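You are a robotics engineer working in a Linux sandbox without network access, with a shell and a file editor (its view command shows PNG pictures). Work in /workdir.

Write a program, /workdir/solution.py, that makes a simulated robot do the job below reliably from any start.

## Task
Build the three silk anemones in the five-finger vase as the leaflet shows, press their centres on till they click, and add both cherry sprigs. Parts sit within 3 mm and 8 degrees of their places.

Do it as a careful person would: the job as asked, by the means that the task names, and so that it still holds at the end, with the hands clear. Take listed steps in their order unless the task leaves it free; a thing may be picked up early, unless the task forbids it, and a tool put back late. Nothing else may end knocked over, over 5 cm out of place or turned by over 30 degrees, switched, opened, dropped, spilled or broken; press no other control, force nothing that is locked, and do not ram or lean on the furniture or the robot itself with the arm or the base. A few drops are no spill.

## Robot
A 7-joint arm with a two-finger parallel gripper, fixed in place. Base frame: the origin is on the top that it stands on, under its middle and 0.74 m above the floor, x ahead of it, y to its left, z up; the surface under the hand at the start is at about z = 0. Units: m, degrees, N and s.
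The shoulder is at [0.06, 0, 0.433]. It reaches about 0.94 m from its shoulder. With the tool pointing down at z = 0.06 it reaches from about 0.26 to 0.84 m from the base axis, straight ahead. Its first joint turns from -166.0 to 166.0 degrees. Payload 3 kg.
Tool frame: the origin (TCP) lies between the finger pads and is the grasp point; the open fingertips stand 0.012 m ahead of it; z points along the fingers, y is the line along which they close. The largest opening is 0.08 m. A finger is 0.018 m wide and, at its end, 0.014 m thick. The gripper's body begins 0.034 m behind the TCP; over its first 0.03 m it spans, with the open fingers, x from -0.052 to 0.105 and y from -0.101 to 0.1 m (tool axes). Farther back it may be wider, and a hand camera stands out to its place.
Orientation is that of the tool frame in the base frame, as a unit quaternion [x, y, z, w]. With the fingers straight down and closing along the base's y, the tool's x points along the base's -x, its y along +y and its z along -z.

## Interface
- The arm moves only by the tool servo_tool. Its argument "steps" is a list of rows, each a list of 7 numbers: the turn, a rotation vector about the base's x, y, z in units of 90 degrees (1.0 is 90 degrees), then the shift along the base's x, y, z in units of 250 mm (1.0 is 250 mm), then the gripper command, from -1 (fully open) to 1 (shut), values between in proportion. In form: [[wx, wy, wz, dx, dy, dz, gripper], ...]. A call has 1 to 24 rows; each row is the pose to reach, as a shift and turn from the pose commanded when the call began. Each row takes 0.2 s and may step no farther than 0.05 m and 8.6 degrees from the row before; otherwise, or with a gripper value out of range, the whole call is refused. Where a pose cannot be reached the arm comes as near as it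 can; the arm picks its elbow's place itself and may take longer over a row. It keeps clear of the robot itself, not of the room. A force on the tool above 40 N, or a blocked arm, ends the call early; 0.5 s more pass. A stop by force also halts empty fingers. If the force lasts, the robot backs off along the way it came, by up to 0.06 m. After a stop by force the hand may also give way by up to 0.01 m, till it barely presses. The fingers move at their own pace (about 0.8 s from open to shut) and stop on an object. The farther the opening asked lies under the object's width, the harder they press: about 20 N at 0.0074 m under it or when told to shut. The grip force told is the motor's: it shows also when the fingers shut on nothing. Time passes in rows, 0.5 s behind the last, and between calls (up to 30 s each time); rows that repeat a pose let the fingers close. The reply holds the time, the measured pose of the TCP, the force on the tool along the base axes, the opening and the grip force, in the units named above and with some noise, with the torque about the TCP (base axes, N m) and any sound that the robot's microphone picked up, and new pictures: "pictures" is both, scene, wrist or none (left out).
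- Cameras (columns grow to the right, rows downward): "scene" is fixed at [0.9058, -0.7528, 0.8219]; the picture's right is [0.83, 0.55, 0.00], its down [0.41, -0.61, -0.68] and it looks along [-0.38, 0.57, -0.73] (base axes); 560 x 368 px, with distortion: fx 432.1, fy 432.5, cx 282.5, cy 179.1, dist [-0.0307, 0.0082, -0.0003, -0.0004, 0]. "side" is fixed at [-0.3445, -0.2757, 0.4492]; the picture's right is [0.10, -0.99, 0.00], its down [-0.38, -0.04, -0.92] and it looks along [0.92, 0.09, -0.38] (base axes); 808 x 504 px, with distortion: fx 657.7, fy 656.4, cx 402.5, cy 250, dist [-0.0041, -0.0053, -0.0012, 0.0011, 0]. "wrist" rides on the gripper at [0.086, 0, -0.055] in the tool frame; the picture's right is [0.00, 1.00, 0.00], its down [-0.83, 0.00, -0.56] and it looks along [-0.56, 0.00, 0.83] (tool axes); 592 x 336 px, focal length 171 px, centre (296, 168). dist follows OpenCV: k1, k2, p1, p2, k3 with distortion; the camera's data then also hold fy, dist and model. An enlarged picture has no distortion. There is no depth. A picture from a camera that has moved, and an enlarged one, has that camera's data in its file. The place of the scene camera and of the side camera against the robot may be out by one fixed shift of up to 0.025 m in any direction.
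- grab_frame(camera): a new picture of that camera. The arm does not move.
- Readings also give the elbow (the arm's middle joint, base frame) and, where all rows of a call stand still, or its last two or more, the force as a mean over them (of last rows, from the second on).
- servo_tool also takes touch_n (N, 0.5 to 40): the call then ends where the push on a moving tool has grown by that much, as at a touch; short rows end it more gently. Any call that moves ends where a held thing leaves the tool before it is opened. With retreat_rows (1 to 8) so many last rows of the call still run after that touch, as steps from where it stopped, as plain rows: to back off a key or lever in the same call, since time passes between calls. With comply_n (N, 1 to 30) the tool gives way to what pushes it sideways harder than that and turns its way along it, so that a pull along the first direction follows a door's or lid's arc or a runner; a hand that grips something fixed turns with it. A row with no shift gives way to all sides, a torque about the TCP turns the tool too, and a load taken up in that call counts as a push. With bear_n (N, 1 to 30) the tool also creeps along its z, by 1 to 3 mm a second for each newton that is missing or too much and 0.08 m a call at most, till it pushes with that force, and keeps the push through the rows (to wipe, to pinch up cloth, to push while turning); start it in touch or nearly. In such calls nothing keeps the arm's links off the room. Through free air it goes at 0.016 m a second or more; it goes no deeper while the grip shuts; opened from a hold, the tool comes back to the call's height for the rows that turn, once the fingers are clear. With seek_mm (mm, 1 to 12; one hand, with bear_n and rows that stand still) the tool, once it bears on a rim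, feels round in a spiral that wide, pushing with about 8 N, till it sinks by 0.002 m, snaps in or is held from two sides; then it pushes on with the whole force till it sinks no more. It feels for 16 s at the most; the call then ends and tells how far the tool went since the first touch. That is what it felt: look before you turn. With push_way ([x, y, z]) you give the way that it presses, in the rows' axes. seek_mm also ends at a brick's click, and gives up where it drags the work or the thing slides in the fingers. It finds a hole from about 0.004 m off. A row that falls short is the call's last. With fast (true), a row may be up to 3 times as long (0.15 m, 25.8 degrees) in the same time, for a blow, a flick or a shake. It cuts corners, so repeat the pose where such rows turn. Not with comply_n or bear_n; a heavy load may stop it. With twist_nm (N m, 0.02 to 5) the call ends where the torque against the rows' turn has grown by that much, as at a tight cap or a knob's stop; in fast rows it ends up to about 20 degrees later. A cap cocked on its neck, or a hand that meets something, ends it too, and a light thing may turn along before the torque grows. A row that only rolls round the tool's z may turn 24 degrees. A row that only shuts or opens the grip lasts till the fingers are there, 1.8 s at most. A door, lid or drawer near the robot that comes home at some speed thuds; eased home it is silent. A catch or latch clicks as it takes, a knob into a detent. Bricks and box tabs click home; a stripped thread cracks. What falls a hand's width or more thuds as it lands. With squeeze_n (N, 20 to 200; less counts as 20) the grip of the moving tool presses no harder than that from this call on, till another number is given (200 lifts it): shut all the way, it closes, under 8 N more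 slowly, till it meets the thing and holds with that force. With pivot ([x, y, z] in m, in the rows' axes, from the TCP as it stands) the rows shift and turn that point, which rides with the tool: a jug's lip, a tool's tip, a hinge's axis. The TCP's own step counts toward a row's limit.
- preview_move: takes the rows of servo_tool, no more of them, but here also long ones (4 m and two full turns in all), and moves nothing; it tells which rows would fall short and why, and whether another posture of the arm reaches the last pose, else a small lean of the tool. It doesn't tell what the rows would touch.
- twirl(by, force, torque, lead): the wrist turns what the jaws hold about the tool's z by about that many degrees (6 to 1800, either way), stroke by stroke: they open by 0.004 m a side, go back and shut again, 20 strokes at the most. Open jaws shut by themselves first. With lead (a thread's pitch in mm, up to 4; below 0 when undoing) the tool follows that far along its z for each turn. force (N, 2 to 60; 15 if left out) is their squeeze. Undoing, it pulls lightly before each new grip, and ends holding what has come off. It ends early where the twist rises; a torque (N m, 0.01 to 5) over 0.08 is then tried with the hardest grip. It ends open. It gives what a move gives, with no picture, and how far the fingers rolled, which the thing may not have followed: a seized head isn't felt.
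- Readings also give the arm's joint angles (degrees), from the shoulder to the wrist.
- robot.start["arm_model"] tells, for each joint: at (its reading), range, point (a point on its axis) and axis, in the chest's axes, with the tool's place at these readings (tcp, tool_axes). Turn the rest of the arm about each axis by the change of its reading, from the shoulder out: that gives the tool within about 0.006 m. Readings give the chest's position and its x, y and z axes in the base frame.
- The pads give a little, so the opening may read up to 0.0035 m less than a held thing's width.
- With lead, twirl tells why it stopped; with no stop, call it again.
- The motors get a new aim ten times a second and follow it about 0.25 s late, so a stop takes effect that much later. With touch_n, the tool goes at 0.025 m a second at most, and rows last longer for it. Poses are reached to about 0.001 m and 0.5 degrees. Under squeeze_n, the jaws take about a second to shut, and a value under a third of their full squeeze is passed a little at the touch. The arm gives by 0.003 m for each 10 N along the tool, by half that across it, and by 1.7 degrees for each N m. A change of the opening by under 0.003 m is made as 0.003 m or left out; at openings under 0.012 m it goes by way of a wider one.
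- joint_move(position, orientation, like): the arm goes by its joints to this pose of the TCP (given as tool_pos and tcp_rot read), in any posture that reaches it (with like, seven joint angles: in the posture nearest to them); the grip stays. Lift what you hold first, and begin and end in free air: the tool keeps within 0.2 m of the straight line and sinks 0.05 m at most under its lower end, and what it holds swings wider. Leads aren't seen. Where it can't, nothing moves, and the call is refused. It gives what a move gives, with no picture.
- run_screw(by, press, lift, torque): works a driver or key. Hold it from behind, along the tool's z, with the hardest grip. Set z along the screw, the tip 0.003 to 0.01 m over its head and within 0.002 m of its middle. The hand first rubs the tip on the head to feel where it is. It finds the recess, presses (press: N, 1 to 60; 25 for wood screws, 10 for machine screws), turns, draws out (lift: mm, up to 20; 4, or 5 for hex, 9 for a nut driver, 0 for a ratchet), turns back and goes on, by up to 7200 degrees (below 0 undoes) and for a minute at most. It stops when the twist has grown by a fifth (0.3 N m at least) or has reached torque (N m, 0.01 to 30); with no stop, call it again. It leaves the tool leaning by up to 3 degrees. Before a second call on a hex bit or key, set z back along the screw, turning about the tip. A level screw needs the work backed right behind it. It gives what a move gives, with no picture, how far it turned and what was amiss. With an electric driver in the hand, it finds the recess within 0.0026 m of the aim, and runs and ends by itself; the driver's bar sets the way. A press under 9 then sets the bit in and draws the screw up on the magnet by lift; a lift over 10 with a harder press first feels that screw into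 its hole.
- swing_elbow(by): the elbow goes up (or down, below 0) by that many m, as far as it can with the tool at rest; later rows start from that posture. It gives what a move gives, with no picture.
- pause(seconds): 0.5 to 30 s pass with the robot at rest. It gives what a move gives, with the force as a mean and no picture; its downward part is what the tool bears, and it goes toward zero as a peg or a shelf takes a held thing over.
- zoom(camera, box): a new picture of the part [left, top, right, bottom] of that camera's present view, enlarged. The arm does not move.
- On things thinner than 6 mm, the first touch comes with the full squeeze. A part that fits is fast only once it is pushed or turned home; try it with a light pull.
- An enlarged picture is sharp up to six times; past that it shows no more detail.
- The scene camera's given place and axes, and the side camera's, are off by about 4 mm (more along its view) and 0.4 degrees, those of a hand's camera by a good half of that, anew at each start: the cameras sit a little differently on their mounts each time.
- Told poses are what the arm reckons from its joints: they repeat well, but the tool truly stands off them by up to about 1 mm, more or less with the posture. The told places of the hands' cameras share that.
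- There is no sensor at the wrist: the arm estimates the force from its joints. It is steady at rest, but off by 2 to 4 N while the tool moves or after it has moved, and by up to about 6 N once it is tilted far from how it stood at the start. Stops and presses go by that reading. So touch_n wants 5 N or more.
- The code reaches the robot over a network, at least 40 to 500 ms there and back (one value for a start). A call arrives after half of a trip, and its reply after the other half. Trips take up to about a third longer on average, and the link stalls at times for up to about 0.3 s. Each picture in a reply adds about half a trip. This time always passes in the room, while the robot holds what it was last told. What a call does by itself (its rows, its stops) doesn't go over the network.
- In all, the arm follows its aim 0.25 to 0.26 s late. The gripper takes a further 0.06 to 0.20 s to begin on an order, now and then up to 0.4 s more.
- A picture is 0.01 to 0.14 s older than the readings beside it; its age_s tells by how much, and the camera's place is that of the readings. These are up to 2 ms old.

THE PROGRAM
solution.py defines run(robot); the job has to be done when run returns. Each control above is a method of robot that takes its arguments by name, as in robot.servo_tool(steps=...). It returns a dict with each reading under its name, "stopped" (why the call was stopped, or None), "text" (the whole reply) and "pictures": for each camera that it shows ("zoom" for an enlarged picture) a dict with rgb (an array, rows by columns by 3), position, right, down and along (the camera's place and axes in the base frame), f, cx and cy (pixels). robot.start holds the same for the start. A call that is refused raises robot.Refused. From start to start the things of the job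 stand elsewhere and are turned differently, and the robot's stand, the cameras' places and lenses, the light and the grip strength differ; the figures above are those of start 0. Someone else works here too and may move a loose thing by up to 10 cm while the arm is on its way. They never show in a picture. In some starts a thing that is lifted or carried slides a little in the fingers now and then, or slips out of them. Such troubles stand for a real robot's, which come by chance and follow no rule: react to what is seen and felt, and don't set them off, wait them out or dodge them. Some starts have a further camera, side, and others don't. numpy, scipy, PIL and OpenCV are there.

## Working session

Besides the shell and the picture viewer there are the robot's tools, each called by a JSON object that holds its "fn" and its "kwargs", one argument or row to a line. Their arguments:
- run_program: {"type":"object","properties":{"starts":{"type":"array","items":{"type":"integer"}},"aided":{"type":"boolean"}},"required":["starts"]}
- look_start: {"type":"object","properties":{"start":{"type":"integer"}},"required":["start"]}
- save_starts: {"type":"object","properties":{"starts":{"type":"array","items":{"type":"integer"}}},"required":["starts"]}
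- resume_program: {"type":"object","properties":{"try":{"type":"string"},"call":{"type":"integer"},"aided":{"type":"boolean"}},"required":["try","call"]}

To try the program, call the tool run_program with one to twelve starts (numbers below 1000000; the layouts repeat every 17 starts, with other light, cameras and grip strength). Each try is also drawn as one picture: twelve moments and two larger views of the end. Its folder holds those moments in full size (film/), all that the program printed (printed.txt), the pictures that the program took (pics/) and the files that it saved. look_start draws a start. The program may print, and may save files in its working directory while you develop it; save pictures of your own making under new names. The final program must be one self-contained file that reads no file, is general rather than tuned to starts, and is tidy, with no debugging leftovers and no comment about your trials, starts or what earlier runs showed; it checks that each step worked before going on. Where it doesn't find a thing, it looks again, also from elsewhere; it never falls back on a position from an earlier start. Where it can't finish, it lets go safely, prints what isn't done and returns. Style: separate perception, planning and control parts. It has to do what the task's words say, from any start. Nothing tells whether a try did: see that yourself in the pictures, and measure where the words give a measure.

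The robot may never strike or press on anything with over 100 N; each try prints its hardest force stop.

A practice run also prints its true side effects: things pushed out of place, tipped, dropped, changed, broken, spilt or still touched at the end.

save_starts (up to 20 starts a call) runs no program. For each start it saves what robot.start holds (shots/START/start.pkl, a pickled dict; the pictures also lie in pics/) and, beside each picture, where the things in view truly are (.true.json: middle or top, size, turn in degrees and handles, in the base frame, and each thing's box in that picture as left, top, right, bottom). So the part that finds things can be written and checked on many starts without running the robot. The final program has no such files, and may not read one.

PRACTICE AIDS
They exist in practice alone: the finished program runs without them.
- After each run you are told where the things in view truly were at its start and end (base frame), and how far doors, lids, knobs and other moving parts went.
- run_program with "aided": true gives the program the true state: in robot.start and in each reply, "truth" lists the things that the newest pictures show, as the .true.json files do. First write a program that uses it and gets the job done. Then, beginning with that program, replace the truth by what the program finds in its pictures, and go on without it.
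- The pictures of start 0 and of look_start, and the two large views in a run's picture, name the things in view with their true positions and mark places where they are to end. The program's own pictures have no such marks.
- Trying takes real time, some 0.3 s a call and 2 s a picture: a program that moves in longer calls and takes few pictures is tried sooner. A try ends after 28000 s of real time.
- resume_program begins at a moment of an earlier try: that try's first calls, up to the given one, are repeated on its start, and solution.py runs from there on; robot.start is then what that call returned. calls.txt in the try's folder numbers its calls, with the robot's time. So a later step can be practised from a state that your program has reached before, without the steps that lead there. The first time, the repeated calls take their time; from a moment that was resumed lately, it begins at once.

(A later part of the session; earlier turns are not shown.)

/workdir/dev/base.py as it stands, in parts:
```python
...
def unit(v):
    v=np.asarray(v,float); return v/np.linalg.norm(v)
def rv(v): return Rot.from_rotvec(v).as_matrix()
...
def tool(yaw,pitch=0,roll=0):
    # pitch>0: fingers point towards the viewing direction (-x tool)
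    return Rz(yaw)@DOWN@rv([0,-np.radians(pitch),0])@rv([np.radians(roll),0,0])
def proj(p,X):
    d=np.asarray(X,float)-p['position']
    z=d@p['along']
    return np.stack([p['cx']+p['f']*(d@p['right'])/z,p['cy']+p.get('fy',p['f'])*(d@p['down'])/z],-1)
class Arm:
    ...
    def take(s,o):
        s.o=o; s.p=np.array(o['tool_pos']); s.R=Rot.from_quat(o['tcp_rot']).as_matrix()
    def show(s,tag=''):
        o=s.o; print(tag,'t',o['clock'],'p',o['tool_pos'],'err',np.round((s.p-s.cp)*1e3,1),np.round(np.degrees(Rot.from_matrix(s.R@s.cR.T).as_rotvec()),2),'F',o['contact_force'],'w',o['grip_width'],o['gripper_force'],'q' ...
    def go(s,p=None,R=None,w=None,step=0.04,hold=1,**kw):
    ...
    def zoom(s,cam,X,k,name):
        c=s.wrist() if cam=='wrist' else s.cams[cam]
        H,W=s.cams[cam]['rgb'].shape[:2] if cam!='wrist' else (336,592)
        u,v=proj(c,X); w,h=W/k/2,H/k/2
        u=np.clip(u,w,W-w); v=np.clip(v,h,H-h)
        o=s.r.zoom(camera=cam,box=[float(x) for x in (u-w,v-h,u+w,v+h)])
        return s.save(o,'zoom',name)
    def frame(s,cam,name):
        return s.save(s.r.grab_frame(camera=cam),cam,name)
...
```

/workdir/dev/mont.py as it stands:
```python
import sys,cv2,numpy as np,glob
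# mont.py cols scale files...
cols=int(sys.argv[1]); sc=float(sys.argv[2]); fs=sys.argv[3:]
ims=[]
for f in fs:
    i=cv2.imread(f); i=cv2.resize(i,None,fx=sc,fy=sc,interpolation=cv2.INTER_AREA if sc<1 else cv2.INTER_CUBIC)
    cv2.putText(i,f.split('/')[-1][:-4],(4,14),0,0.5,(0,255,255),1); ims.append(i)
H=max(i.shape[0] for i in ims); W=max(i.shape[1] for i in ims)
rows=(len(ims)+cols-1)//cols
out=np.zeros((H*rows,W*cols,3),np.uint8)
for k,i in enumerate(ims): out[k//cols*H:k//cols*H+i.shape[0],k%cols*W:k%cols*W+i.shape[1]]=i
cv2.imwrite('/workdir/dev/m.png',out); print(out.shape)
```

View /workdir/dev/m.png

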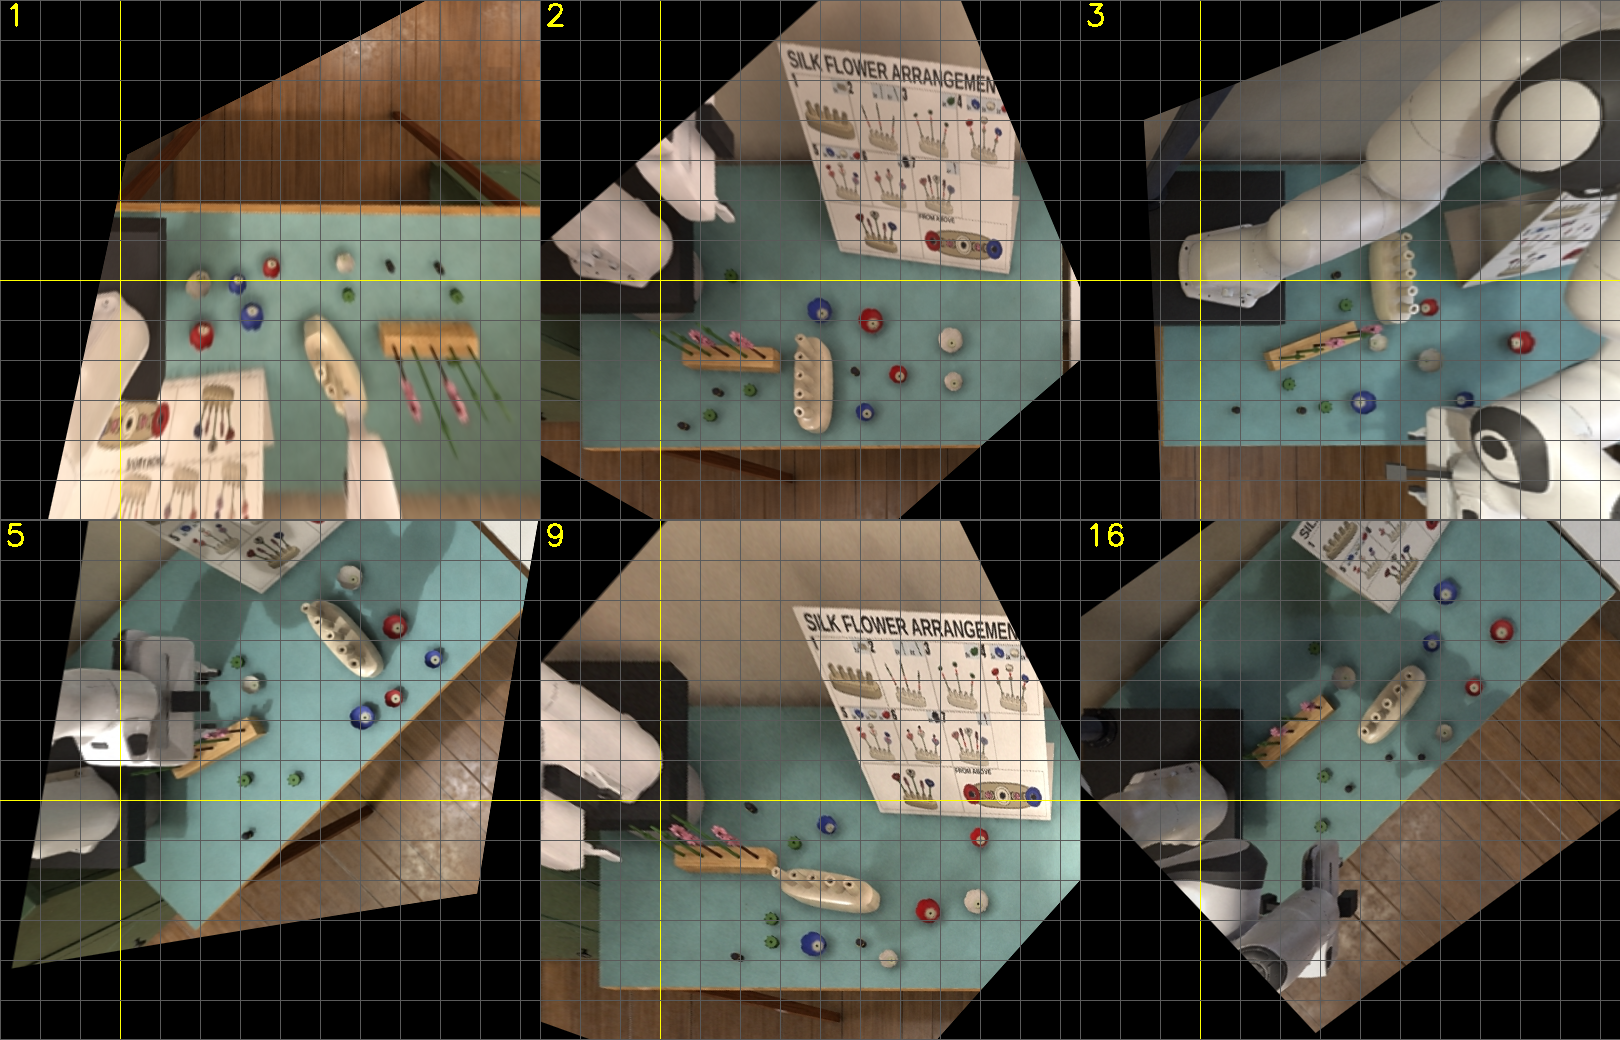

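```bash
cd /workdir; cat > dev/kin.py <<'E'
import numpy as np,pickle
from base import *
def rod(a,t):
    K=np.array([[0,-a[2],a[1]],[a[2],0,-a[0]],[-a[1],a[0],0]]); return np.eye(3)+np.sin(t)*K+(1-np.cos(t))*K@K
class Kin:
    def __init__(s,st):
        m=st['arm_model']; C=np.array(st['chest axes']).T; c=np.array(st['chest position'])
        s.q0=np.radians(m['at']); s.lim=np.radians(m['range']); s.P=np.array(m['point'])@C.T+c; s.A=np.array([unit(a) for a in np.array(m['axis'])@C.T])
        s.tcp=C@m['tcp']+c; s.R0=C@np.array(m['tool_axes']).T
    def fk(s,q):
        R=np.eye(3); t=np.zeros(3); P=[];A=[]
        for i in range(7):
            P.append(R@s.P[i]+t); A.append(R@s.A[i])
            Ri=rod(s.A[i],q[i]-s.q0[i]); t=t+R@(s.P[i]-Ri@s.P[i]); R=R@Ri
        return R@s.tcp+t,R@s.R0,np.array(P),np.array(A)
    def ik(s,p,R,q,margin=2,it=80):
        q=q.copy(); lo=s.lim[:,0]+np.radians(margin); hi=s.lim[:,1]-np.radians(margin)
        for _ in range(it):
            t,Rt,P,A=s.fk(q); e=np.r_[p-t,0.3*Rot.from_matrix(R@Rt.T).as_rotvec()]
            if np.linalg.norm(e)<2e-4: return q
            J=np.vstack([np.cross(A,t-P).T,0.3*A.T])
            free=np.ones(7)
            for k in range(3):
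                Jf=J*free; dq=Jf.T@np.linalg.solve(Jf@Jf.T+1e-4*np.eye(6),e)
                bad=((q<=lo+1e-9)&(dq<0))|((q>=hi-1e-9)&(dq>0))
                if not bad.any(): break
                free[bad]=0
            dq*=min(1,0.3/max(abs(dq).max(),1e-9)); q=np.clip(q+dq,lo,hi)
        return None
if __name__=='__main__':
    st=pickle.load(open('/workdir/shots/2/start.pkl','rb')); k=Kin(st)
    print(np.round(k.fk(np.radians([-122.2, -12.9, 78.3, 173.7, 56.0, 15.6, -189.0]))[0],4))
    print(np.round(k.fk(np.radians([0,0,0,90,0,90,0]))[2],4),k.fk(np.radians([0,0,0,90,0,90,0]))[0])
    for z in (0.013,0.11,0.2,0.28):
      print('z',z)
      for r in [0.1,0.125,0.15,0.175,0.2,0.225,0.25,0.3,0.7,0.74,0.76,0.78,0.8,0.82,0.84,0.86,0.9]:
        ok=[]
        for t in range(-60,61,5):
            q=k.ik(np.array([0.06+r,0,z]),tool(0,t),np.radians([0,20,0,140,0,30,0]),it=40)
            if q is not None and abs(q[2])<0.3: ok.append(t)
        print('  r',r,(ok[0],ok[-1]) if ok else None,end=';')
      print()
E
cd dev; python3 kin.py
```

```text
[ 0.1896 -0.2397  0.1801]
[[ 6.010e-02 -1.000e-04  4.331e-01]
 [ 6.010e-02 -1.000e-04  4.331e-01]
 [ 6.010e-02 -2.000e-04  7.491e-01]
 [ 1.425e-01 -1.000e-04  7.491e-01]
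 [ 5.265e-01 -2.000e-04  8.317e-01]
 [ 5.265e-01 -2.000e-04  8.317e-01]
 [ 6.146e-01 -2.000e-04  7.247e-01]] [ 6.14600348e-01 -1.75237537e-04  6.24671565e-01]
z 0.013
  r 0.1 (-60, -20);  r 0.125 (-60, -15);  r 0.15 (-60, -15);  r 0.175 (-60, -10);  r 0.2 (-60, -5);  r 0.225 (-60, -5);  r 0.25 (-60, 0);  r 0.3 (-60, 5);  r 0.7 (-20, 40);  r 0.74 (-10, 45);  r 0.76 (0, 50);  r 0.78 (5, 55);  r 0.8 (10, 60);  r 0.82 (20, 55);  r 0.84 (30, 45);  r 0.86 None;  r 0.9 None;
z 0.11
  r 0.1 (-60, -10);  r 0.125 (-60, -10);  r 0.15 (-60, -10);  r 0.175 (-60, -30);  r 0.2 (-60, -10);  r 0.225 (-60, -10);  r 0.25 (-60, -5);  r 0.3 (-60, 10);  r 0.7 (-25, 45);  r 0.74 (-15, 50);  r 0.76 (-10, 50);  r 0.78 (-5, 55);  r 0.8 (5, 55);  r 0.82 (10, 60);  r 0.84 (15, 60);  r 0.86 (25, 60);  r 0.9 None;
z 0.2
  r 0.1 (-60, -60);  r 0.125 (-60, -50);  r 0.15 (-60, -45);  r 0.175 (-60, -40);  r 0.2 (-60, 15);  r 0.225 (-60, -25);  r 0.25 (-60, -20);  r 0.3 (-60, 15);  r 0.7 (-25, 50);  r 0.74 (-15, 50);  r 0.76 (-10, 55);  r 0.78 (-5, 55);  r 0.8 (0, 60);  r 0.82 (5, 60);  r 0.84 (10, 60);  r 0.86 (20, 60);  r 0.9 (35, 60);
z 0.28
  r 0.1 (-60, -60);  r 0.125 (-60, -50);  r 0.15 (-60, -40);  r 0.175 (-60, -35);  r 0.2 (-60, -30);  r 0.225 (-60, -20);  r 0.25 (-60, 30);  r 0.3 (-60, -5);  r 0.7 (-25, 50);  r 0.74 (-15, 55);  r 0.76 (-10, 55);  r 0.78 (-5, 60);  r 0.8 (0, 60);  r 0.82 (5, 60);  r 0.84 (10, 60);  r 0.86 (20, 60);  r 0.9 (35, 60);
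```

```bash
cd /workdir; cat dev/base.py > solution.py; cat >> solution.py <<'E'
def run(robot):
    a=Arm(robot)
    V=np.array([0.394,-0.279,0.08])
    def look(X,yaw,pitch,dist,k,name,ang=34):
        R=tool(yaw,pitch); d=R@np.array([-np.sin(np.radians(ang)),0,np.cos(np.radians(ang))])
        p=np.asarray(X)-d*dist-R@np.array([0.086,0,-0.055])
        a.go(p,R,hold=2); a.zoom('wrist',X,k,name)
    n=0
    for yaw,pitch,dist,ang in [(0,0,0.17,10),(0,0,0.17,34),(0,0,0.2,-10),(-45,0,0.19,20),(-90,0,0.19,20),(-135,0,0.19,20),(0,0,0.2,20),(45,0,0.19,20),(90,0,0.19,20),(135,0,0.19,20),(170,0,0.17,20),(170,15,0.2,20),(90,0,0.25,20),(0,15,0.2,20),(0,-15,0.2,20)]:
        look(V,yaw,pitch,dist,2.4 if abs(yaw)%180<30 or yaw==170 else 2,f'v{n:02d}',ang); n+=1
    a.go([0.5,-0.25,0.25],tool(0))
    for w in (0.08,0.04,0.02,0.0):
        a.go(w=w,hold=4); a.show()
        a.zoom('wrist',a.p,3 if w>0.05 else 6,f'f{int(w*1000):02d}')
    a.go(w=0.02,hold=4)
    a.zoom('side',a.p,6,'s0'); a.zoom('side',a.p+[0,0,0.08],2.5,'s1')
    a.go(R=tool(115)); a.zoom('side',a.p,6,'s2'); a.zoom('side',a.p+[0,0,0.08],2.5,'s3')
    a.go(R=tool(25)); a.zoom('side',a.p,6,'s4'); a.zoom('side',a.p+[0,0,0.08],2.5,'s5')
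    a.go([0.4,-0.3,0.3],tool(90),w=0.08)
    look([0.19,-0.208,0.08],90,45,0.19,2,'r0'); a.show()
    a.zoom('wrist',[0.235,-0.21,0.135],5,'r1')
    a.zoom('wrist',[0.191,-0.208,0.09],5,'r2')
    a.zoom('wrist',[0.147,-0.205,0.1],5,'r3')
    a.go([0.3,-0.3,0.35],tool(90))
    a.frame('wrist','p0')
    a.go([0.35,-0.1,0.35],tool(150))
    a.frame('wrist','p1')
    a.go([0.35,0.05,0.35],tool(180))
    a.frame('wrist','p2')
    a.go([0.45,-0.1,0.35],tool(90))
    a.frame('wrist','p3')
E
```

```text
(no output)
```

{"fn": "run_program", "kwargs": {
  "starts": [2]
}}

```text
start 2: the program ran to its end; ended at 91 s after 62 calls; force stops 0; side effects: none; picture: runs/004_start2/film.png
truly, at the start (base frame, m): five-finger vase middle [0.394, -0.279, 0.04], turned -91.0 degrees; short flower stem middle [0.103, -0.203, 0.065], turned -3.0 degrees; calyx middle [0.229, -0.283, 0.005], turned 49.0 degrees; large petal ring middle [0.532, -0.12, 0.009], turned -122.0 degrees; small petal ring middle [0.597, -0.25, 0.008], turned 172.0 degrees; long flower stem middle [0.235, -0.21, 0.083], turned -3.0 degrees; calyx middle [0.13, -0.344, 0.005], turned -156.0 degrees; large petal ring middle [0.726, -0.169, 0.009], turned -130.0 degrees; small petal ring middle [0.732, -0.269, 0.008], turned -138.0 degrees; short flower stem middle [0.147, -0.205, 0.065], turned -3.0 degrees; calyx middle [0.185, -0.002, 0.005], turned 78.0 degrees; large petal ring middle [0.407, -0.093, 0.009], turned 93.0 degrees; small petal ring middle [0.515, -0.341, 0.008], turned 140.0 degrees; cherry blossom sprig middle [0.279, -0.212, 0.063], turned -3.0 degrees; cherry blossom sprig middle [0.191, -0.208, 0.063], turned -3.0 degrees; flower centre middle [0.49, -0.239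, 0.01], turned -149.0 degrees
truly, at the end (base frame, m): five-finger vase middle [0.394, -0.279, 0.04], turned -91.0 degrees; short flower stem middle [0.103, -0.203, 0.065], turned -3.0 degrees; calyx middle [0.229, -0.283, 0.005], turned 49.0 degrees; large petal ring middle [0.532, -0.12, 0.009], turned -122.0 degrees; small petal ring middle [0.597, -0.25, 0.008], turned 172.0 degrees; long flower stem middle [0.235, -0.21, 0.083], turned -3.0 degrees; calyx middle [0.13, -0.344, 0.005], turned -156.0 degrees; large petal ring middle [0.726, -0.169, 0.009], turned -130.0 degrees; small petal ring middle [0.732, -0.269, 0.008], turned -138.0 degrees; short flower stem middle [0.147, -0.205, 0.065], turned -3.0 degrees; calyx middle [0.185, -0.002, 0.005], turned 78.0 degrees; large petal ring middle [0.407, -0.093, 0.009], turned 93.0 degrees; small petal ring middle [0.515, -0.341, 0.008], turned 140.0 degrees; cherry blossom sprig middle [0.279, -0.212, 0.063], turned -3.0 degrees; cherry blossom sprig middle [0.191, -0.208, 0.063], turned -3.0 degrees; flower centre middle [0.49, -0.239, 0.01], turned -149.0 degrees
 t 50.0 p [0.4996, -0.2499, 0.2502] err [-0.4  0.1  0.2] [ 0.11 -0.11  0.  ] F [-1.8, 0.6, 1.9] w 0.0799 0.1 q [-25.8, 9.8, -3.8, 136.4, 1.4, 33.8, -30.6]  ['mean force: [-1.82, 0.55, 1.83]', "joints allow a turn about the tool's z of: [150.0, -180.0]"]
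 t 52.7 p [0.4996, -0.2499, 0.2502] err [-0.4  0.1  0.2] [ 0.11 -0.11  0.  ] F [-1.8, 0.5, 1.8] w 0.0401 0.3 q [-25.8, 9.8, -3.8, 136.4, 1.4, 33.8, -30.6]  ['mean force: [-1.81, 0.51, 1.83]', "joints allow a turn about the tool's z of: [150.0, -180.0]"]
 t 55.3 p [0.4996, -0.2499, 0.2502] err [-0.4  0.1  0.2] [ 0.11 -0.11  0.  ] F [-1.8, 0.5, 1.8] w 0.0199 0.1 q [-25.8, 9.8, -3.8, 136.4, 1.4, 33.8, -30.6]  ['mean force: [-1.79, 0.48, 1.81]', "joints allow a turn about the tool's z of: [150.0, -180.0]"]
 t 57.9 p [0.4996, -0.2499, 0.2502] err [-0.4  0.1  0.2] [ 0.11 -0.11  0.  ] F [-1.8, 0.5, 1.8] w 0.0 22.2 q [-25.8, 9.8, -3.8, 136.4, 1.4, 33.8, -30.6]  ['mean force: [-1.8, 0.5, 1.77]', "joints allow a turn about the tool's z of: [150.0, -180.0]"]
 t 76.7 p [0.1897, -0.294, 0.1387] err [-0.3  0.8  0.5] [-0.03 -0.11  0.04] F [-1.2, 0.1, -0.9] w 0.0799 0.2 q [-52.3, 25.4, -18.6, 138.2, 22.6, 64.2, -181.0]  ['mean force: [-1.68, 0.03, -0.91]', "joints allow a turn about the tool's z of: [330.0, -30.0]"]
```

```bash
cd /workdir; R=runs/004_start2; python3 dev/mont.py 3 1 $R/f*.png $R/r*.png $R/p[0-3].png; cp dev/m.png dev/m1.png; python3 dev/mont.py 3 0.7 $R/s[024].png $R/s[135].png
```

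```text
(5000, 3840, 3)
(710, 1698, 3)
```

View /workdir/dev/m1.png

```text
read_image /workdir/dev/m1.png failed: ret.returncode=1, ret.stderr=b'convert: the picture is 3840x5000 pixels; each side may be at most 4096\n'
```

View /workdir/dev/m.png

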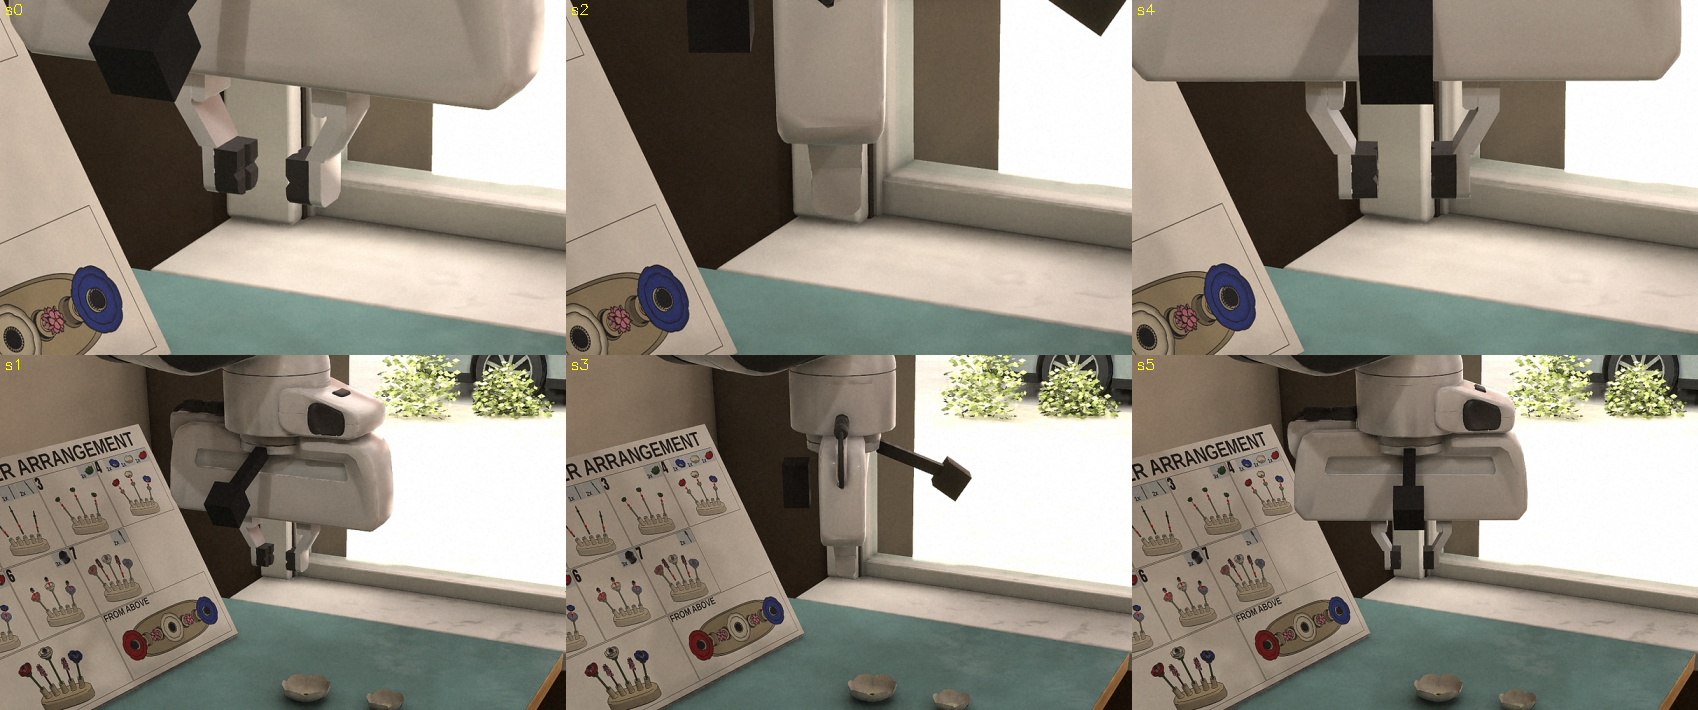

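```bash
cd /workdir; R=runs/004_start2; python3 dev/mont.py 3 1 $R/f[0-9]*.png $R/r[0-3].png $R/p[0-3].png
```

```text
(1344, 1776, 3)
```

View /workdir/dev/m.png

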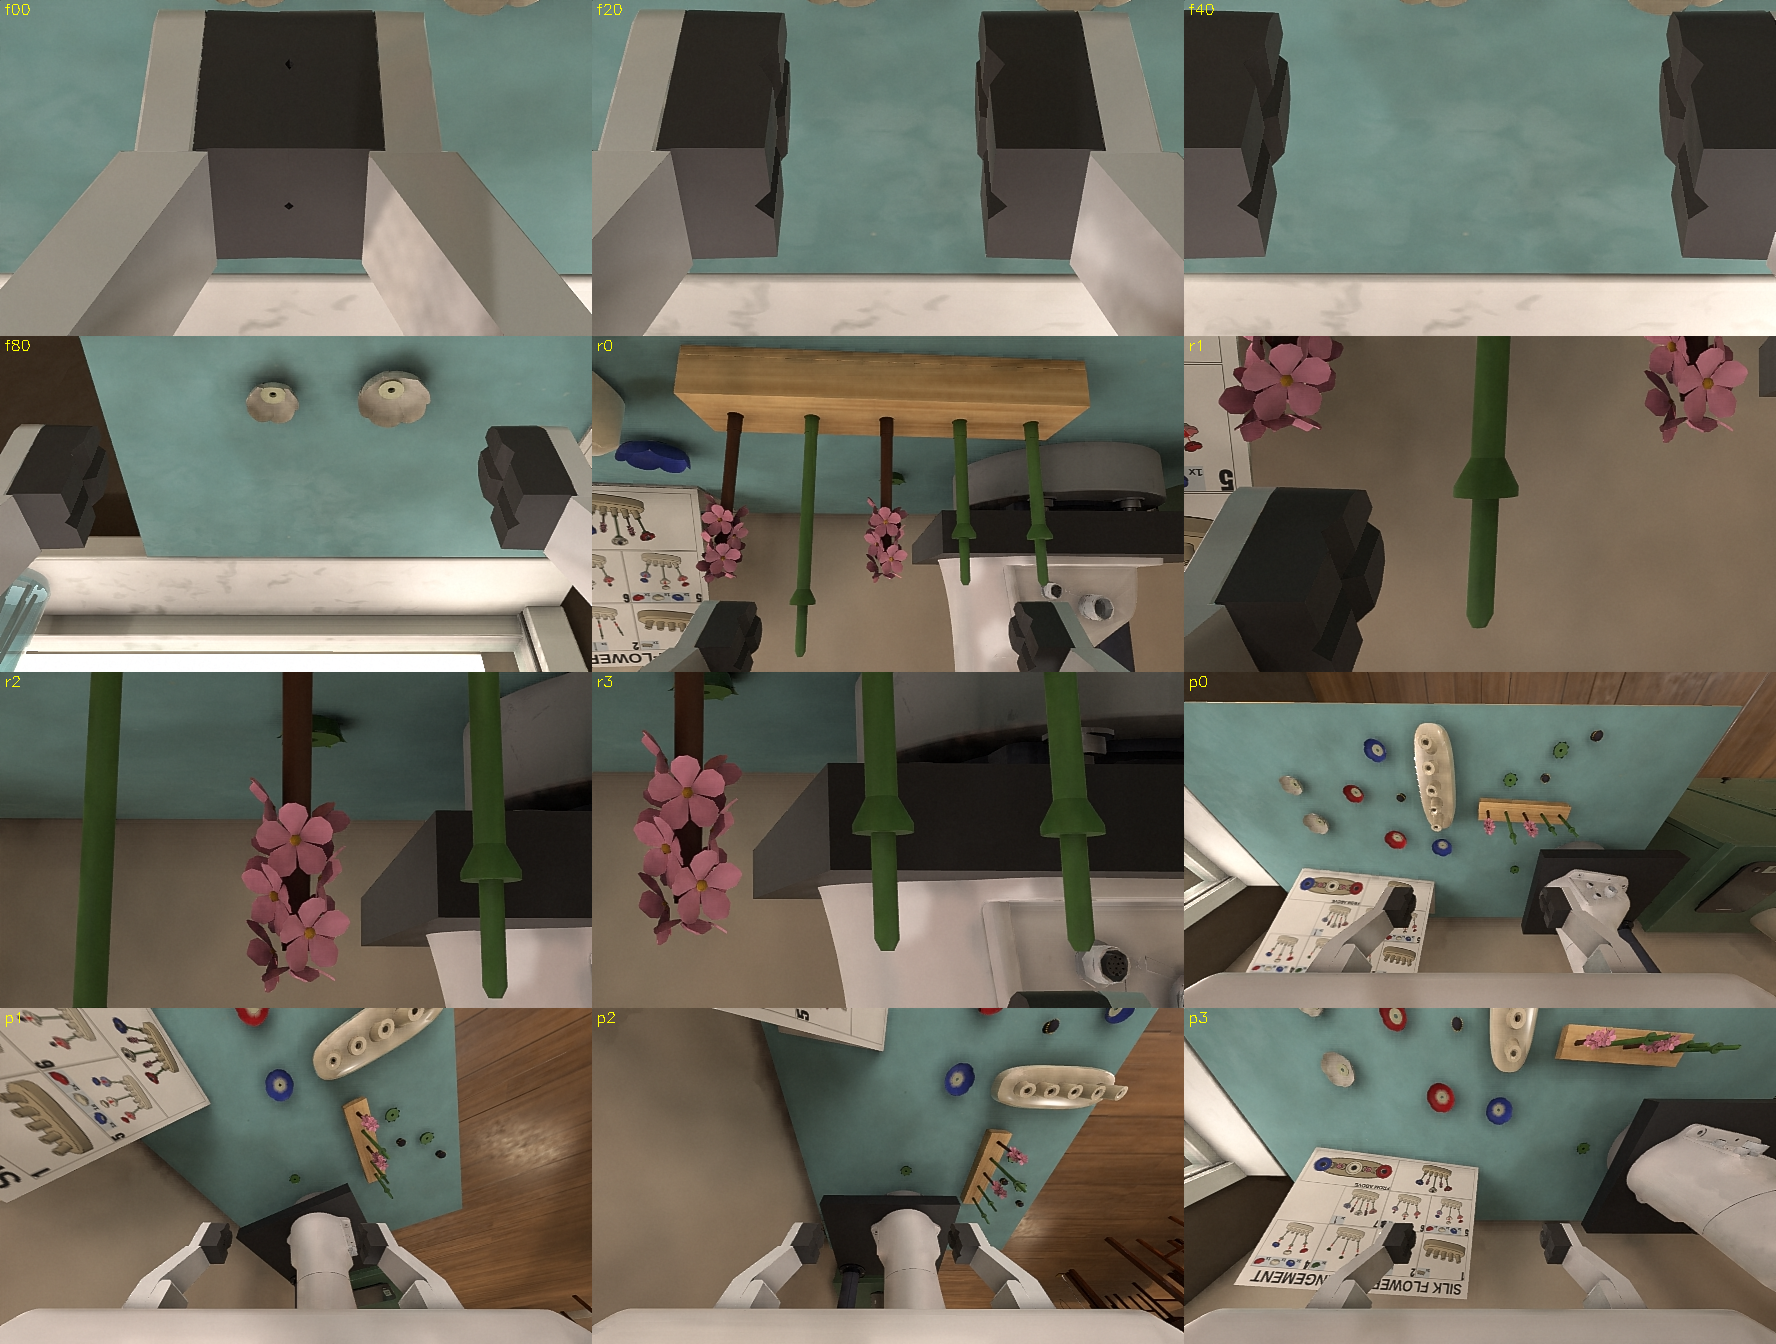

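```bash
cd /workdir; cat > dev/geo.py <<'E'
import numpy as np,cv2,pickle,glob
from base import *
from scipy.optimize import least_squares
from scipy.ndimage import map_coordinates
def load(f): return pickle.load(open(f,'rb'))
s_,c_=0.5619,0.8272
MOUNT=np.array([[0,1,0],[-c_,0,-s_],[-s_,0,c_]]).T   # cols right, down, along in tool
MP=np.array([0.086,0,-0.055])
def camR(p): 
    M=np.stack([p['right'],p['down'],p['along']],1); u,_,v=np.linalg.svd(M); return u@v
def corr(p,c):
    Rc=camR(p); Rt=Rc@MOUNT.T
    Rn=Rt@rv(c[3:6])@MOUNT
    q=dict(p); q.update(position=p['position']+Rt@c[:3],right=Rn[:,0],down=Rn[:,1],along=Rn[:,2]); return q
def basis(n):
    a=np.cross(n,[0.3,0.9,0.1]); a/=np.linalg.norm(a); return a,np.cross(n,a)
def circle(c,n,r,k=48):
    a,b=basis(n); t=np.arange(k)*2*np.pi/k
    return c+r*(np.outer(np.cos(t),a)+np.outer(np.sin(t),b))
def ray(p,u,v):
    return unit(p['along']+p['right']*(u-p['cx'])/p['f']+p['down']*(v-p['cy'])/p.get('fy',p['f']))
def hit(p,u,v,z):
    d=ray(p,u,v); return p['position']+d*(z-p['position'][2])/d[2]
def tri(obs):
    A=np.zeros((3,3)); b=np.zeros(3)
    for p,u,v in obs:
        d=ray(p,u,v); M=np.eye(3)-np.outer(d,d); A+=M; b+=M@p['position']
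    return np.linalg.solve(A,b)
def edges(img,uv,nrm,rng,sign=0):
    s=np.arange(-rng,rng+.01,0.5)
    P=uv[:,None,:]+s[None,:,None]*nrm[:,None,:]
    pr=cv2.remap(img,(P[...,0]-.5).astype(np.float32),(P[...,1]-.5).astype(np.float32),cv2.INTER_LINEAR,borderMode=cv2.BORDER_REPLICATE)
    g=pr[:,2:]-pr[:,:-2]
    m=np.linalg.norm(g,axis=2) if sign==0 else np.maximum(sign*g.sum(2),0)
    k=np.clip(m.argmax(1),1,m.shape[1]-2); i=np.arange(len(k))
    a,b,c=m[i,k-1],m[i,k],m[i,k+1]
    d=np.clip(0.5*(a-c)/np.minimum(a-2*b+c,-1e-6),-1,1)
    off=s[1:-1][k]+0.5*d
    H,W=img.shape[:2]
    ok=(uv[:,0]>rng)&(uv[:,0]<W-rng)&(uv[:,1]>rng)&(uv[:,1]<H-rng)
    return uv+off[:,None]*nrm,b*ok
def normals(uv):
    t=np.roll(uv,-1,0)-np.roll(uv,1,0); n=np.stack([t[:,1],-t[:,0]],1); n/=np.linalg.norm(n,axis=1)[:,None]
    if ((uv-uv.mean(0))*n).sum()<0: n=-n
    return n
def draw(p,curves,k=1):
    im=cv2.resize(p['rgb'][:,:,::-1].copy(),None,fx=k,fy=k,interpolation=cv2.INTER_CUBIC)
    for C in curves:
        for u,v in proj(p,C)*k:
            if abs(u)<1e4 and abs(v)<1e4: cv2.circle(im,(int(u),int(v)),0,(0,255,255),1)
    return im
E
cat > dev/ba1.py <<'E'
from geo import *
V=[load(f) for f in sorted(glob.glob('../runs/004_start2/v*.pkl'))]
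for p in V[:3]:
    print(np.round(p['tool_R'].T@camR(p),4).T, p['tool_R'].T@(p['position']-p['tool_pos']))
yaw=np.radians(-91); ax=np.array([np.cos(yaw),np.sin(yaw),0]); C=np.array([0.394,-0.279,0])
# blobs
obs=[]
for j,p in enumerate(V):
    g=cv2.GaussianBlur(p['rgb'].astype(np.float32),(0,0),0.8); p['img']=g
    lum=g[...,0]
    for i in range(5):
        X=C+ax*(i-2)*0.041+[0,0,0.076]
        u,v=proj(p,X)
        if not(25<u<567 and 25<v<311): continue
        w=cv2.GaussianBlur(lum,(0,0),4)-cv2.GaussianBlur(lum,(0,0),10); x0,y0=int(u)-18,int(v)-18
        sub=w[y0:y0+37,x0:x0+37]; yy,xx=np.unravel_index(sub.argmin(),sub.shape)
        obs.append((j,i,x0+xx+.5,y0+yy+.5))
def res(x):
    return np.concatenate([proj(corr(V[j],x[:6]),x[6+3*i:9+3*i])-(u,v) for j,i,u,v in obs])
x=np.r_[np.zeros(6),np.concatenate([C+ax*(i-2)*0.041+[0,0,0.076] for i in range(5)])]
r=least_squares(res,x,loss='soft_l1',x_scale=1e-3); x=r.x; print(np.round(x*1e3,1),np.median(abs(r.fun)))
tilt=np.radians([-16,-8,0,8,16])
x=np.r_[x,tilt,np.zeros(5),0.0043]
side=np.cross([0,0,1],ax)
def nrm(x,i): return unit(np.array([0,0,1])+ax*np.tan(x[21+i])+side*np.tan(x[26+i]))
for rng in (4,2.5,2):
    E=[]
    for j,i,_,_ in obs:
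        uv=proj(corr(V[j],x[:6]),circle(x[6+3*i:9+3*i],nrm(x,i),x[31])); n=normals(uv)
        e,w=edges(V[j]['img'],uv,n,rng,1); E.append((j,i,e,n,w>15))
    def res(x):
        cs=[corr(p,x[:6]) for p in V]; cc=[circle(x[6+3*i:9+3*i],nrm(x,i),x[31]) for i in range(5)]
        return np.concatenate([(((proj(cs[j],cc[i])-e)*n).sum(1))*w for j,i,e,n,w in E])
    r=least_squares(res,x,loss='soft_l1',f_scale=0.3,x_scale=1e-3); x=r.x
    print(rng,np.round(x[:3]*1e3,2),np.round(np.degrees(x[3:6]),2),np.degrees(x[21:31]).round(1),x[31],np.median(abs(r.fun)))
H=x[6:21].reshape(5,3); print(H.round(4)); print(((H-H[2])@np.stack([ax,side,[0,0,1]],1)*1e3).round(2))
R=r.fun.reshape(len(E),-1)
for j in range(len(V)):
    idx=[k for k,e in enumerate(E) if e[0]==j]
    n=np.concatenate([E[k][3][E[k][4]] for k in idx]); rr=np.concatenate([R[k][E[k][4]] for k in idx])
    d=np.linalg.lstsq(n,rr,rcond=None)[0]; print(j,len(idx),(d/V[j]['f']*np.linalg.norm(V[j]['position']-H[2])*1e3).round(2),V[j]['q'])
pickle.dump(x,open('ba1.pkl','wb'))
E
cd dev; python3 ba1.py
```

```text
[[ 5.000e-04  1.000e+00  1.200e-03]
 [-8.259e-01  1.100e-03 -5.639e-01]
 [-5.639e-01 -7.000e-04  8.259e-01]] [ 0.08530966  0.00012949 -0.05452949]
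[[ 1.900e-03  1.000e+00  1.100e-03]
 [-8.270e-01  2.200e-03 -5.622e-01]
 [-5.622e-01  2.000e-04  8.270e-01]] [ 0.08530172  0.0002588  -0.0543    ]
[[ 1.000e-04  1.000e+00  1.200e-03]
 [-8.257e-01  8.000e-04 -5.640e-01]
 [-5.640e-01 -9.000e-04  8.257e-01]] [ 0.08530986  0.00032949 -0.05442949]
[-3.000e-01  8.000e-01 -3.700e+00 -5.000e-01  1.660e+01 -2.900e+00
  3.957e+02 -1.967e+02  7.350e+01  3.947e+02 -2.380e+02  7.370e+01
  3.938e+02 -2.793e+02  7.410e+01  3.930e+02 -3.206e+02  7.360e+01
  3.920e+02 -3.621e+02  7.340e+01] 0.36547888813808527
4 [ 2.45  1.32 -3.66] [0.   0.22 0.16] [-15.5  -4.3   0.3   5.1  14.9   0.7  -0.1   0.1  -0.7   0. ] 0.004048337415981642 0.21612019074335928
2.5 [ 2.44  1.39 -3.69] [0.02 0.23 0.17] [-15.6  -4.5  -0.    4.6  14.7   0.4  -0.1   0.   -0.6   0.2] 0.004054269465959128 0.21049561976985123
2 [ 2.44  1.4  -3.69] [0.02 0.23 0.17] [-15.6  -4.5  -0.1   4.6  14.8   0.4  -0.2   0.1  -0.6   0.1] 0.004054371722711218 0.20796168945656052
[[ 0.396  -0.196   0.0734]
 [ 0.3949 -0.2377  0.0741]
 [ 0.3937 -0.2792  0.0745]
 [ 0.3925 -0.3207  0.0742]
 [ 0.3914 -0.3623  0.0736]]
[[-83.2    0.84  -1.05]
 [-41.51   0.42  -0.44]
 [  0.     0.     0.  ]
 [ 41.51  -0.46  -0.25]
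 [ 83.2   -0.88  -0.88]]
0 5 [ 0.06 -0.01] [-8.3, 16.5, -25.0, 140.9, 16.4, 25.0, -47.2]
1 5 [0.09 0.03] [-13.6, 15.5, -23.0, 149.6, 20.7, 17.2, -55.5]Traceback (most recent call last):
  File "/workdir/dev/ba1.py", line 40, in <module>
    n=np.concatenate([E[k][3][E[k][4]] for k in idx]); rr=np.concatenate([R[k][E[k][4]] for k in idx])
ValueError: need at least one array to concatenate
```

```bash
cd /workdir/dev; sed -i 's/    n=np.concatenate(\[E\[k\]\[3\]/    if not idx: continue\n    n=np.concatenate([E[k][3]/' ba1.py; python3 ba1.py | tail -14; python3 - <<'E'
from geo import *
V=[load(f) for f in sorted(glob.glob('../runs/004_start2/[vrpf]*.pkl'))]
M=np.mean([p['tool_R'].T@camR(p) for p in V],0); print(M.T.round(5))
P=np.array([(camR(p)@M.T).T@(p['position']-p['tool_pos']) for p in V]); print(P.mean(0),P.std(0))
for i in range(17):
    s=load(f'../shots/{i}/start.pkl'); p=s['pictures']['wrist']; R=Rot.from_quat(s['tcp_rot']).as_matrix()
    print(i,((camR(p)@M.T).T@(p['position']-s['tool_pos'])*1e3).round(1),np.degrees(Rot.from_matrix(R.T@camR(p)@M.T).as_rotvec()).round(2),end=' | ')
V={f.split('/')[-1][:-4]:load(f) for f in glob.glob('../runs/004_start2/*.pkl')}
x=load('ba1.pkl'); c=lambda n:corr(V[n],x[:6])
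print()
# plate corners (montage px minus tile offset)
print('front-right top',tri([(c('p0'),1542-1184,851-672),(c('p1'),348,1184-1008),(c('p2'),957-592,1196-1008),(c('p3'),1644-1184,1099-1008)]))
print('front-left',tri([(c('p0'),1522-1184,933-672),(c('p1'),237,1233-1008),(c('p2'),821-592,1195-1008),(c('p3'),1582-1184,1232-1008)]))
for z in (0.075,0.1):
  print(z,hit(c('p0'),1542-1184,851-672,z),hit(c('p0'),1692-1184,858-672,z),hit(c('p2'),821-592,1195-1008,z),hit(c('p2'),957-592,1196-1008,z))
print('leaflet',hit(c('p3'),1316-1184,1148-1008,0),hit(c('p3'),1478-1184,1167-1008,0),tri([(c('p3'),1472-1184,1300-1008),(load('../shots/2/start.pkl')['pictures']['scene'],1522-1120,3)]))
E
```

```text
0 5 [ 0.06 -0.01] [-8.3, 16.5, -25.0, 140.9, 16.4, 25.0, -47.2]
1 5 [0.09 0.03] [-13.6, 15.5, -23.0, 149.6, 20.7, 17.2, -55.5]
3 5 [ 0.07 -0.15] [-3.5, 12.8, -33.9, 145.5, 17.7, 24.6, -8.0]
4 4 [-0.12 -0.12] [6.2, 13.9, -44.4, 146.5, 23.1, 25.2, 31.6]
5 5 [-0.33 -0.08] [15.8, 14.1, -53.6, 149.1, 27.6, 24.7, 72.5]
6 5 [0.09 0.06] [-6.0, 9.5, -30.7, 147.1, 11.2, 25.3, -46.4]
7 5 [-0.07  0.03] [-12.0, 8.9, -23.5, 149.2, 9.0, 23.0, -88.4]
8 4 [0.02 0.06] [-18.1, 6.6, -18.4, 152.3, 5.3, 21.6, -131.4]
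9 5 [-0.06 -0.1 ] [-24.3, 5.6, -14.5, 153.7, 3.9, 20.8, -177.2]
10 5 [ 0.07 -0.01] [-46.2, 8.6, 4.0, 153.9, -2.6, 17.6, -209.8]
11 5 [0.26 0.12] [-45.0, 12.5, 7.8, 137.1, -12.0, 44.8, -197.4]
12 5 [0.02 0.03] [-43.2, -1.4, 3.4, 149.8, 0.5, 31.6, -130.4]
13 5 [-0.29 -0.02] [-41.4, 4.3, 4.2, 155.4, 47.7, 11.9, -83.7]
14 5 [-0.06  0.08] [-25.6, 16.5, -8.1, 133.2, -8.7, 43.2, -26.6]
[[ 1.0000e-04  1.0000e+00  5.2000e-04]
 [-8.2694e-01  3.8000e-04 -5.6228e-01]
 [-5.6228e-01 -3.8000e-04  8.2694e-01]]
[ 8.54638043e-02  4.88263518e-05 -5.44718686e-02] [0.00025834 0.00032072 0.00018169]
0 [ 86.2   0.3 -54.6] [-0.03  0.02  0.  ] | 1 [ 85.1   0.1 -54.7] [-0.15 -0.1  -0.12] | 2 [ 85.4   0.6 -54.6] [ 0.03 -0.14  0.01] | 3 [ 85.   -0.1 -54.2] [0.   0.05 0.11] | 4 [ 85.3  -0.5 -54.5] [0.01 0.04 0.01] | 5 [ 85.4  -0.4 -54. ] [-0.    0.12 -0.07] | 6 [ 85.9   0.3 -54.6] [0.03 0.04 0.04] | 7 [ 85.1  -0.  -54.3] [-0.03 -0.03 -0.02] | 8 [ 86.3  -0.1 -54.6] [ 0.06  0.08 -0.06] | 9 [ 85.3  -0.3 -54.4] [-0.07 -0.06 -0.02] | 10 [ 85.4  -0.3 -54.7] [ 0.04 -0.02  0.11] | 11 [ 85.6  -0.7 -54.3] [-0.06 -0.02  0.04] | 12 [ 84.9   0.4 -54.5] [-0.08 -0.02  0.  ] | 13 [ 86.2   0.3 -54.4] [0.04 0.08 0.09] | 14 [ 85.6   0.6 -54.4] [-0.04  0.01 -0.05] | 15 [ 85.3  -0.2 -54.8] [-0.07  0.02  0.11] | 16 [ 85.4   0.5 -54.3] [0.02 0.03 0.06] | 
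front-right top [ 0.14703375 -0.12842573  0.07042427]
front-left [0.15739264 0.21620779 0.08939281]
0.075 [ 0.14643185 -0.13017663  0.075     ] [-0.23798682 -0.10716005  0.075     ] [0.15668984 0.21967268 0.075     ] [ 0.15275752 -0.12623945  0.075     ]
0.1 [ 0.15783228 -0.14945506  0.1       ] [-0.19776844 -0.12816392  0.1       ] [0.17778479 0.20692037 0.1       ] [ 0.17414752 -0.11303747  0.1       ]
leaflet [ 8.75277713e-01 -6.47934773e-04  5.55111512e-17] [0.45527583 0.05800629 0.        ] [0.46636005 0.21911587 0.26029331]
```

```bash
cd /workdir/dev; python3 - <<'E'
from geo import *
import os
fs=sorted(glob.glob('../runs/004_start2/[vrpf]*.pkl'))+sorted(glob.glob('../runs/003_start2/a*.pkl'))
V=[load(f) for f in fs]
s,c=0.5623,0.82694
M=np.array([[0,1,0],[-c,0,-s],[-s,0,c]]).T
A=[];b=[]
for p in V:
    R=camR(p)@M.T; A.append(np.hstack([R,np.eye(3)])); b.append(p['position']-p['tool_pos'])
x=np.linalg.lstsq(np.vstack(A),np.concatenate(b),rcond=None)[0]; print((x*1e3).round(2))
r=(np.vstack(A)@x-np.concatenate(b)).reshape(-1,3)*1e3; print(r.std(0))
for f,p,e in zip(fs,V,r): print(os.path.basename(f)[:-4],e.round(2),np.degrees(Rot.from_matrix(camR(p)@M.T@p['tool_R'].T).as_rotvec()).round(2),p['age_s'],end=' | ')
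E
```

```text
[ 8.558e+01  1.000e-01 -5.451e+01  2.800e-01  2.300e-01 -4.000e-02]
[0.19466566 0.13856456 0.16725688]
f00 [-0.06 -0.03 -0.08] [-0.08 -0.05  0.02] 0.093 | f20 [-0.06 -0.03 -0.08] [-0.08 -0.05  0.02] 0.097 | f40 [-0.06 -0.03 -0.08] [-0.08 -0.05  0.02] 0.118 | f80 [-0.06 -0.03 -0.08] [-0.08 -0.05  0.02] 0.099 | p0 [-0.08  0.01  0.07] [ 0.02 -0.05  0.07] 0.117 | p1 [-0.06  0.41 -0.24] [-0.03 -0.03  0.03] 0.103 | p2 [ 0.12  0.18 -0.31] [ 0.04 -0.03 -0.  ] 0.118 | p3 [ 0.17 -0.02  0.26] [-0.09 -0.01  0.16] 0.118 | r0 [-0.19 -0.08  0.11] [-0.1  -0.01  0.  ] 0.096 | r1 [-0.21  0.02  0.03] [-0.11 -0.01 -0.01] 0.106 | r2 [-0.21  0.02  0.03] [-0.11 -0.01 -0.01] 0.104 | r3 [-0.21  0.02  0.13] [-0.11 -0.01 -0.01] 0.091 | v00 [-0.09  0.22 -0.22] [-0.07 -0.11  0.03] 0.108 | v01 [ 0.01 -0.04  0.18] [-0.06  0.01  0.11] 0.113 | v02 [-0.1   0.05 -0.14] [-0.07 -0.12  0.01] 0.112 | v03 [ 0.18  0.1  -0.21] [-0.07 -0.05  0.08] 0.114 | v04 [-0.21  0.16 -0.15] [ 0.01 -0.06  0.09] 0.097 | v05 [-0.24 -0.04 -0.22] [-0.11 -0.06  0.08] 0.093 | v06 [ 0.   -0.05 -0.07] [-0.06 -0.12 -0.04] 0.111 | v07 [-0.06 -0.08  0.06] [ 0.04 -0.03 -0.05] 0.103 | v08 [-0.26  0.07  0.27] [-0.05 -0.03  0.  ] 0.089 | v09 [-0.07 -0.29  0.26] [-0.08 -0.04  0.03] 0.105 | v10 [ 0.21 -0.03  0.03] [ 0.02 -0.07 -0.01] 0.104 | v11 [-0.21 -0.17  0.  ] [-0.14 -0.13 -0.01] 0.086 | v12 [ 0.15 -0.04  0.13] [ 0.01 -0.07  0.04] 0.116 | v13 [0.28 0.05 0.14] [-0.13 -0.08 -0.54] 0.087 | v14 [-0.09  0.28 -0.13] [-0.02 -0.09  0.  ] 0.103 | a0 [ 0.07 -0.15 -0.18] [-0.07 -0.15  0.01] 0.094 | a1 [ 0.09 -0.16  0.25] [-0.05 -0.01  0.12] 0.093 | a2 [-0.01 -0.06  0.25] [-0.05 -0.01  0.12] 0.093 | a3 [ 0.02 -0.16  0.14] [-0.06 -0.04 -0.06] 0.103 | a4 [0.44 0.21 0.06] [-0.07 -0.06 -0.07] 0.108 | a5 [-0.02 -0.16  0.05] [ 0.01  0.01 -0.03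] 0.088 | a6 [ 0.06 -0.21 -0.03] [-0.02 -0.11 -0.02] 0.111 | a7 [-0.2  -0.02 -0.38] [-0.05 -0.08  0.01] 0.112 | a8 [ 0.49 -0.01  0.07] [-0.01 -0.05 -0.  ] 0.106 | a9 [0.5  0.09 0.08] [-0.02 -0.04  0.  ] 0.093 | 
```

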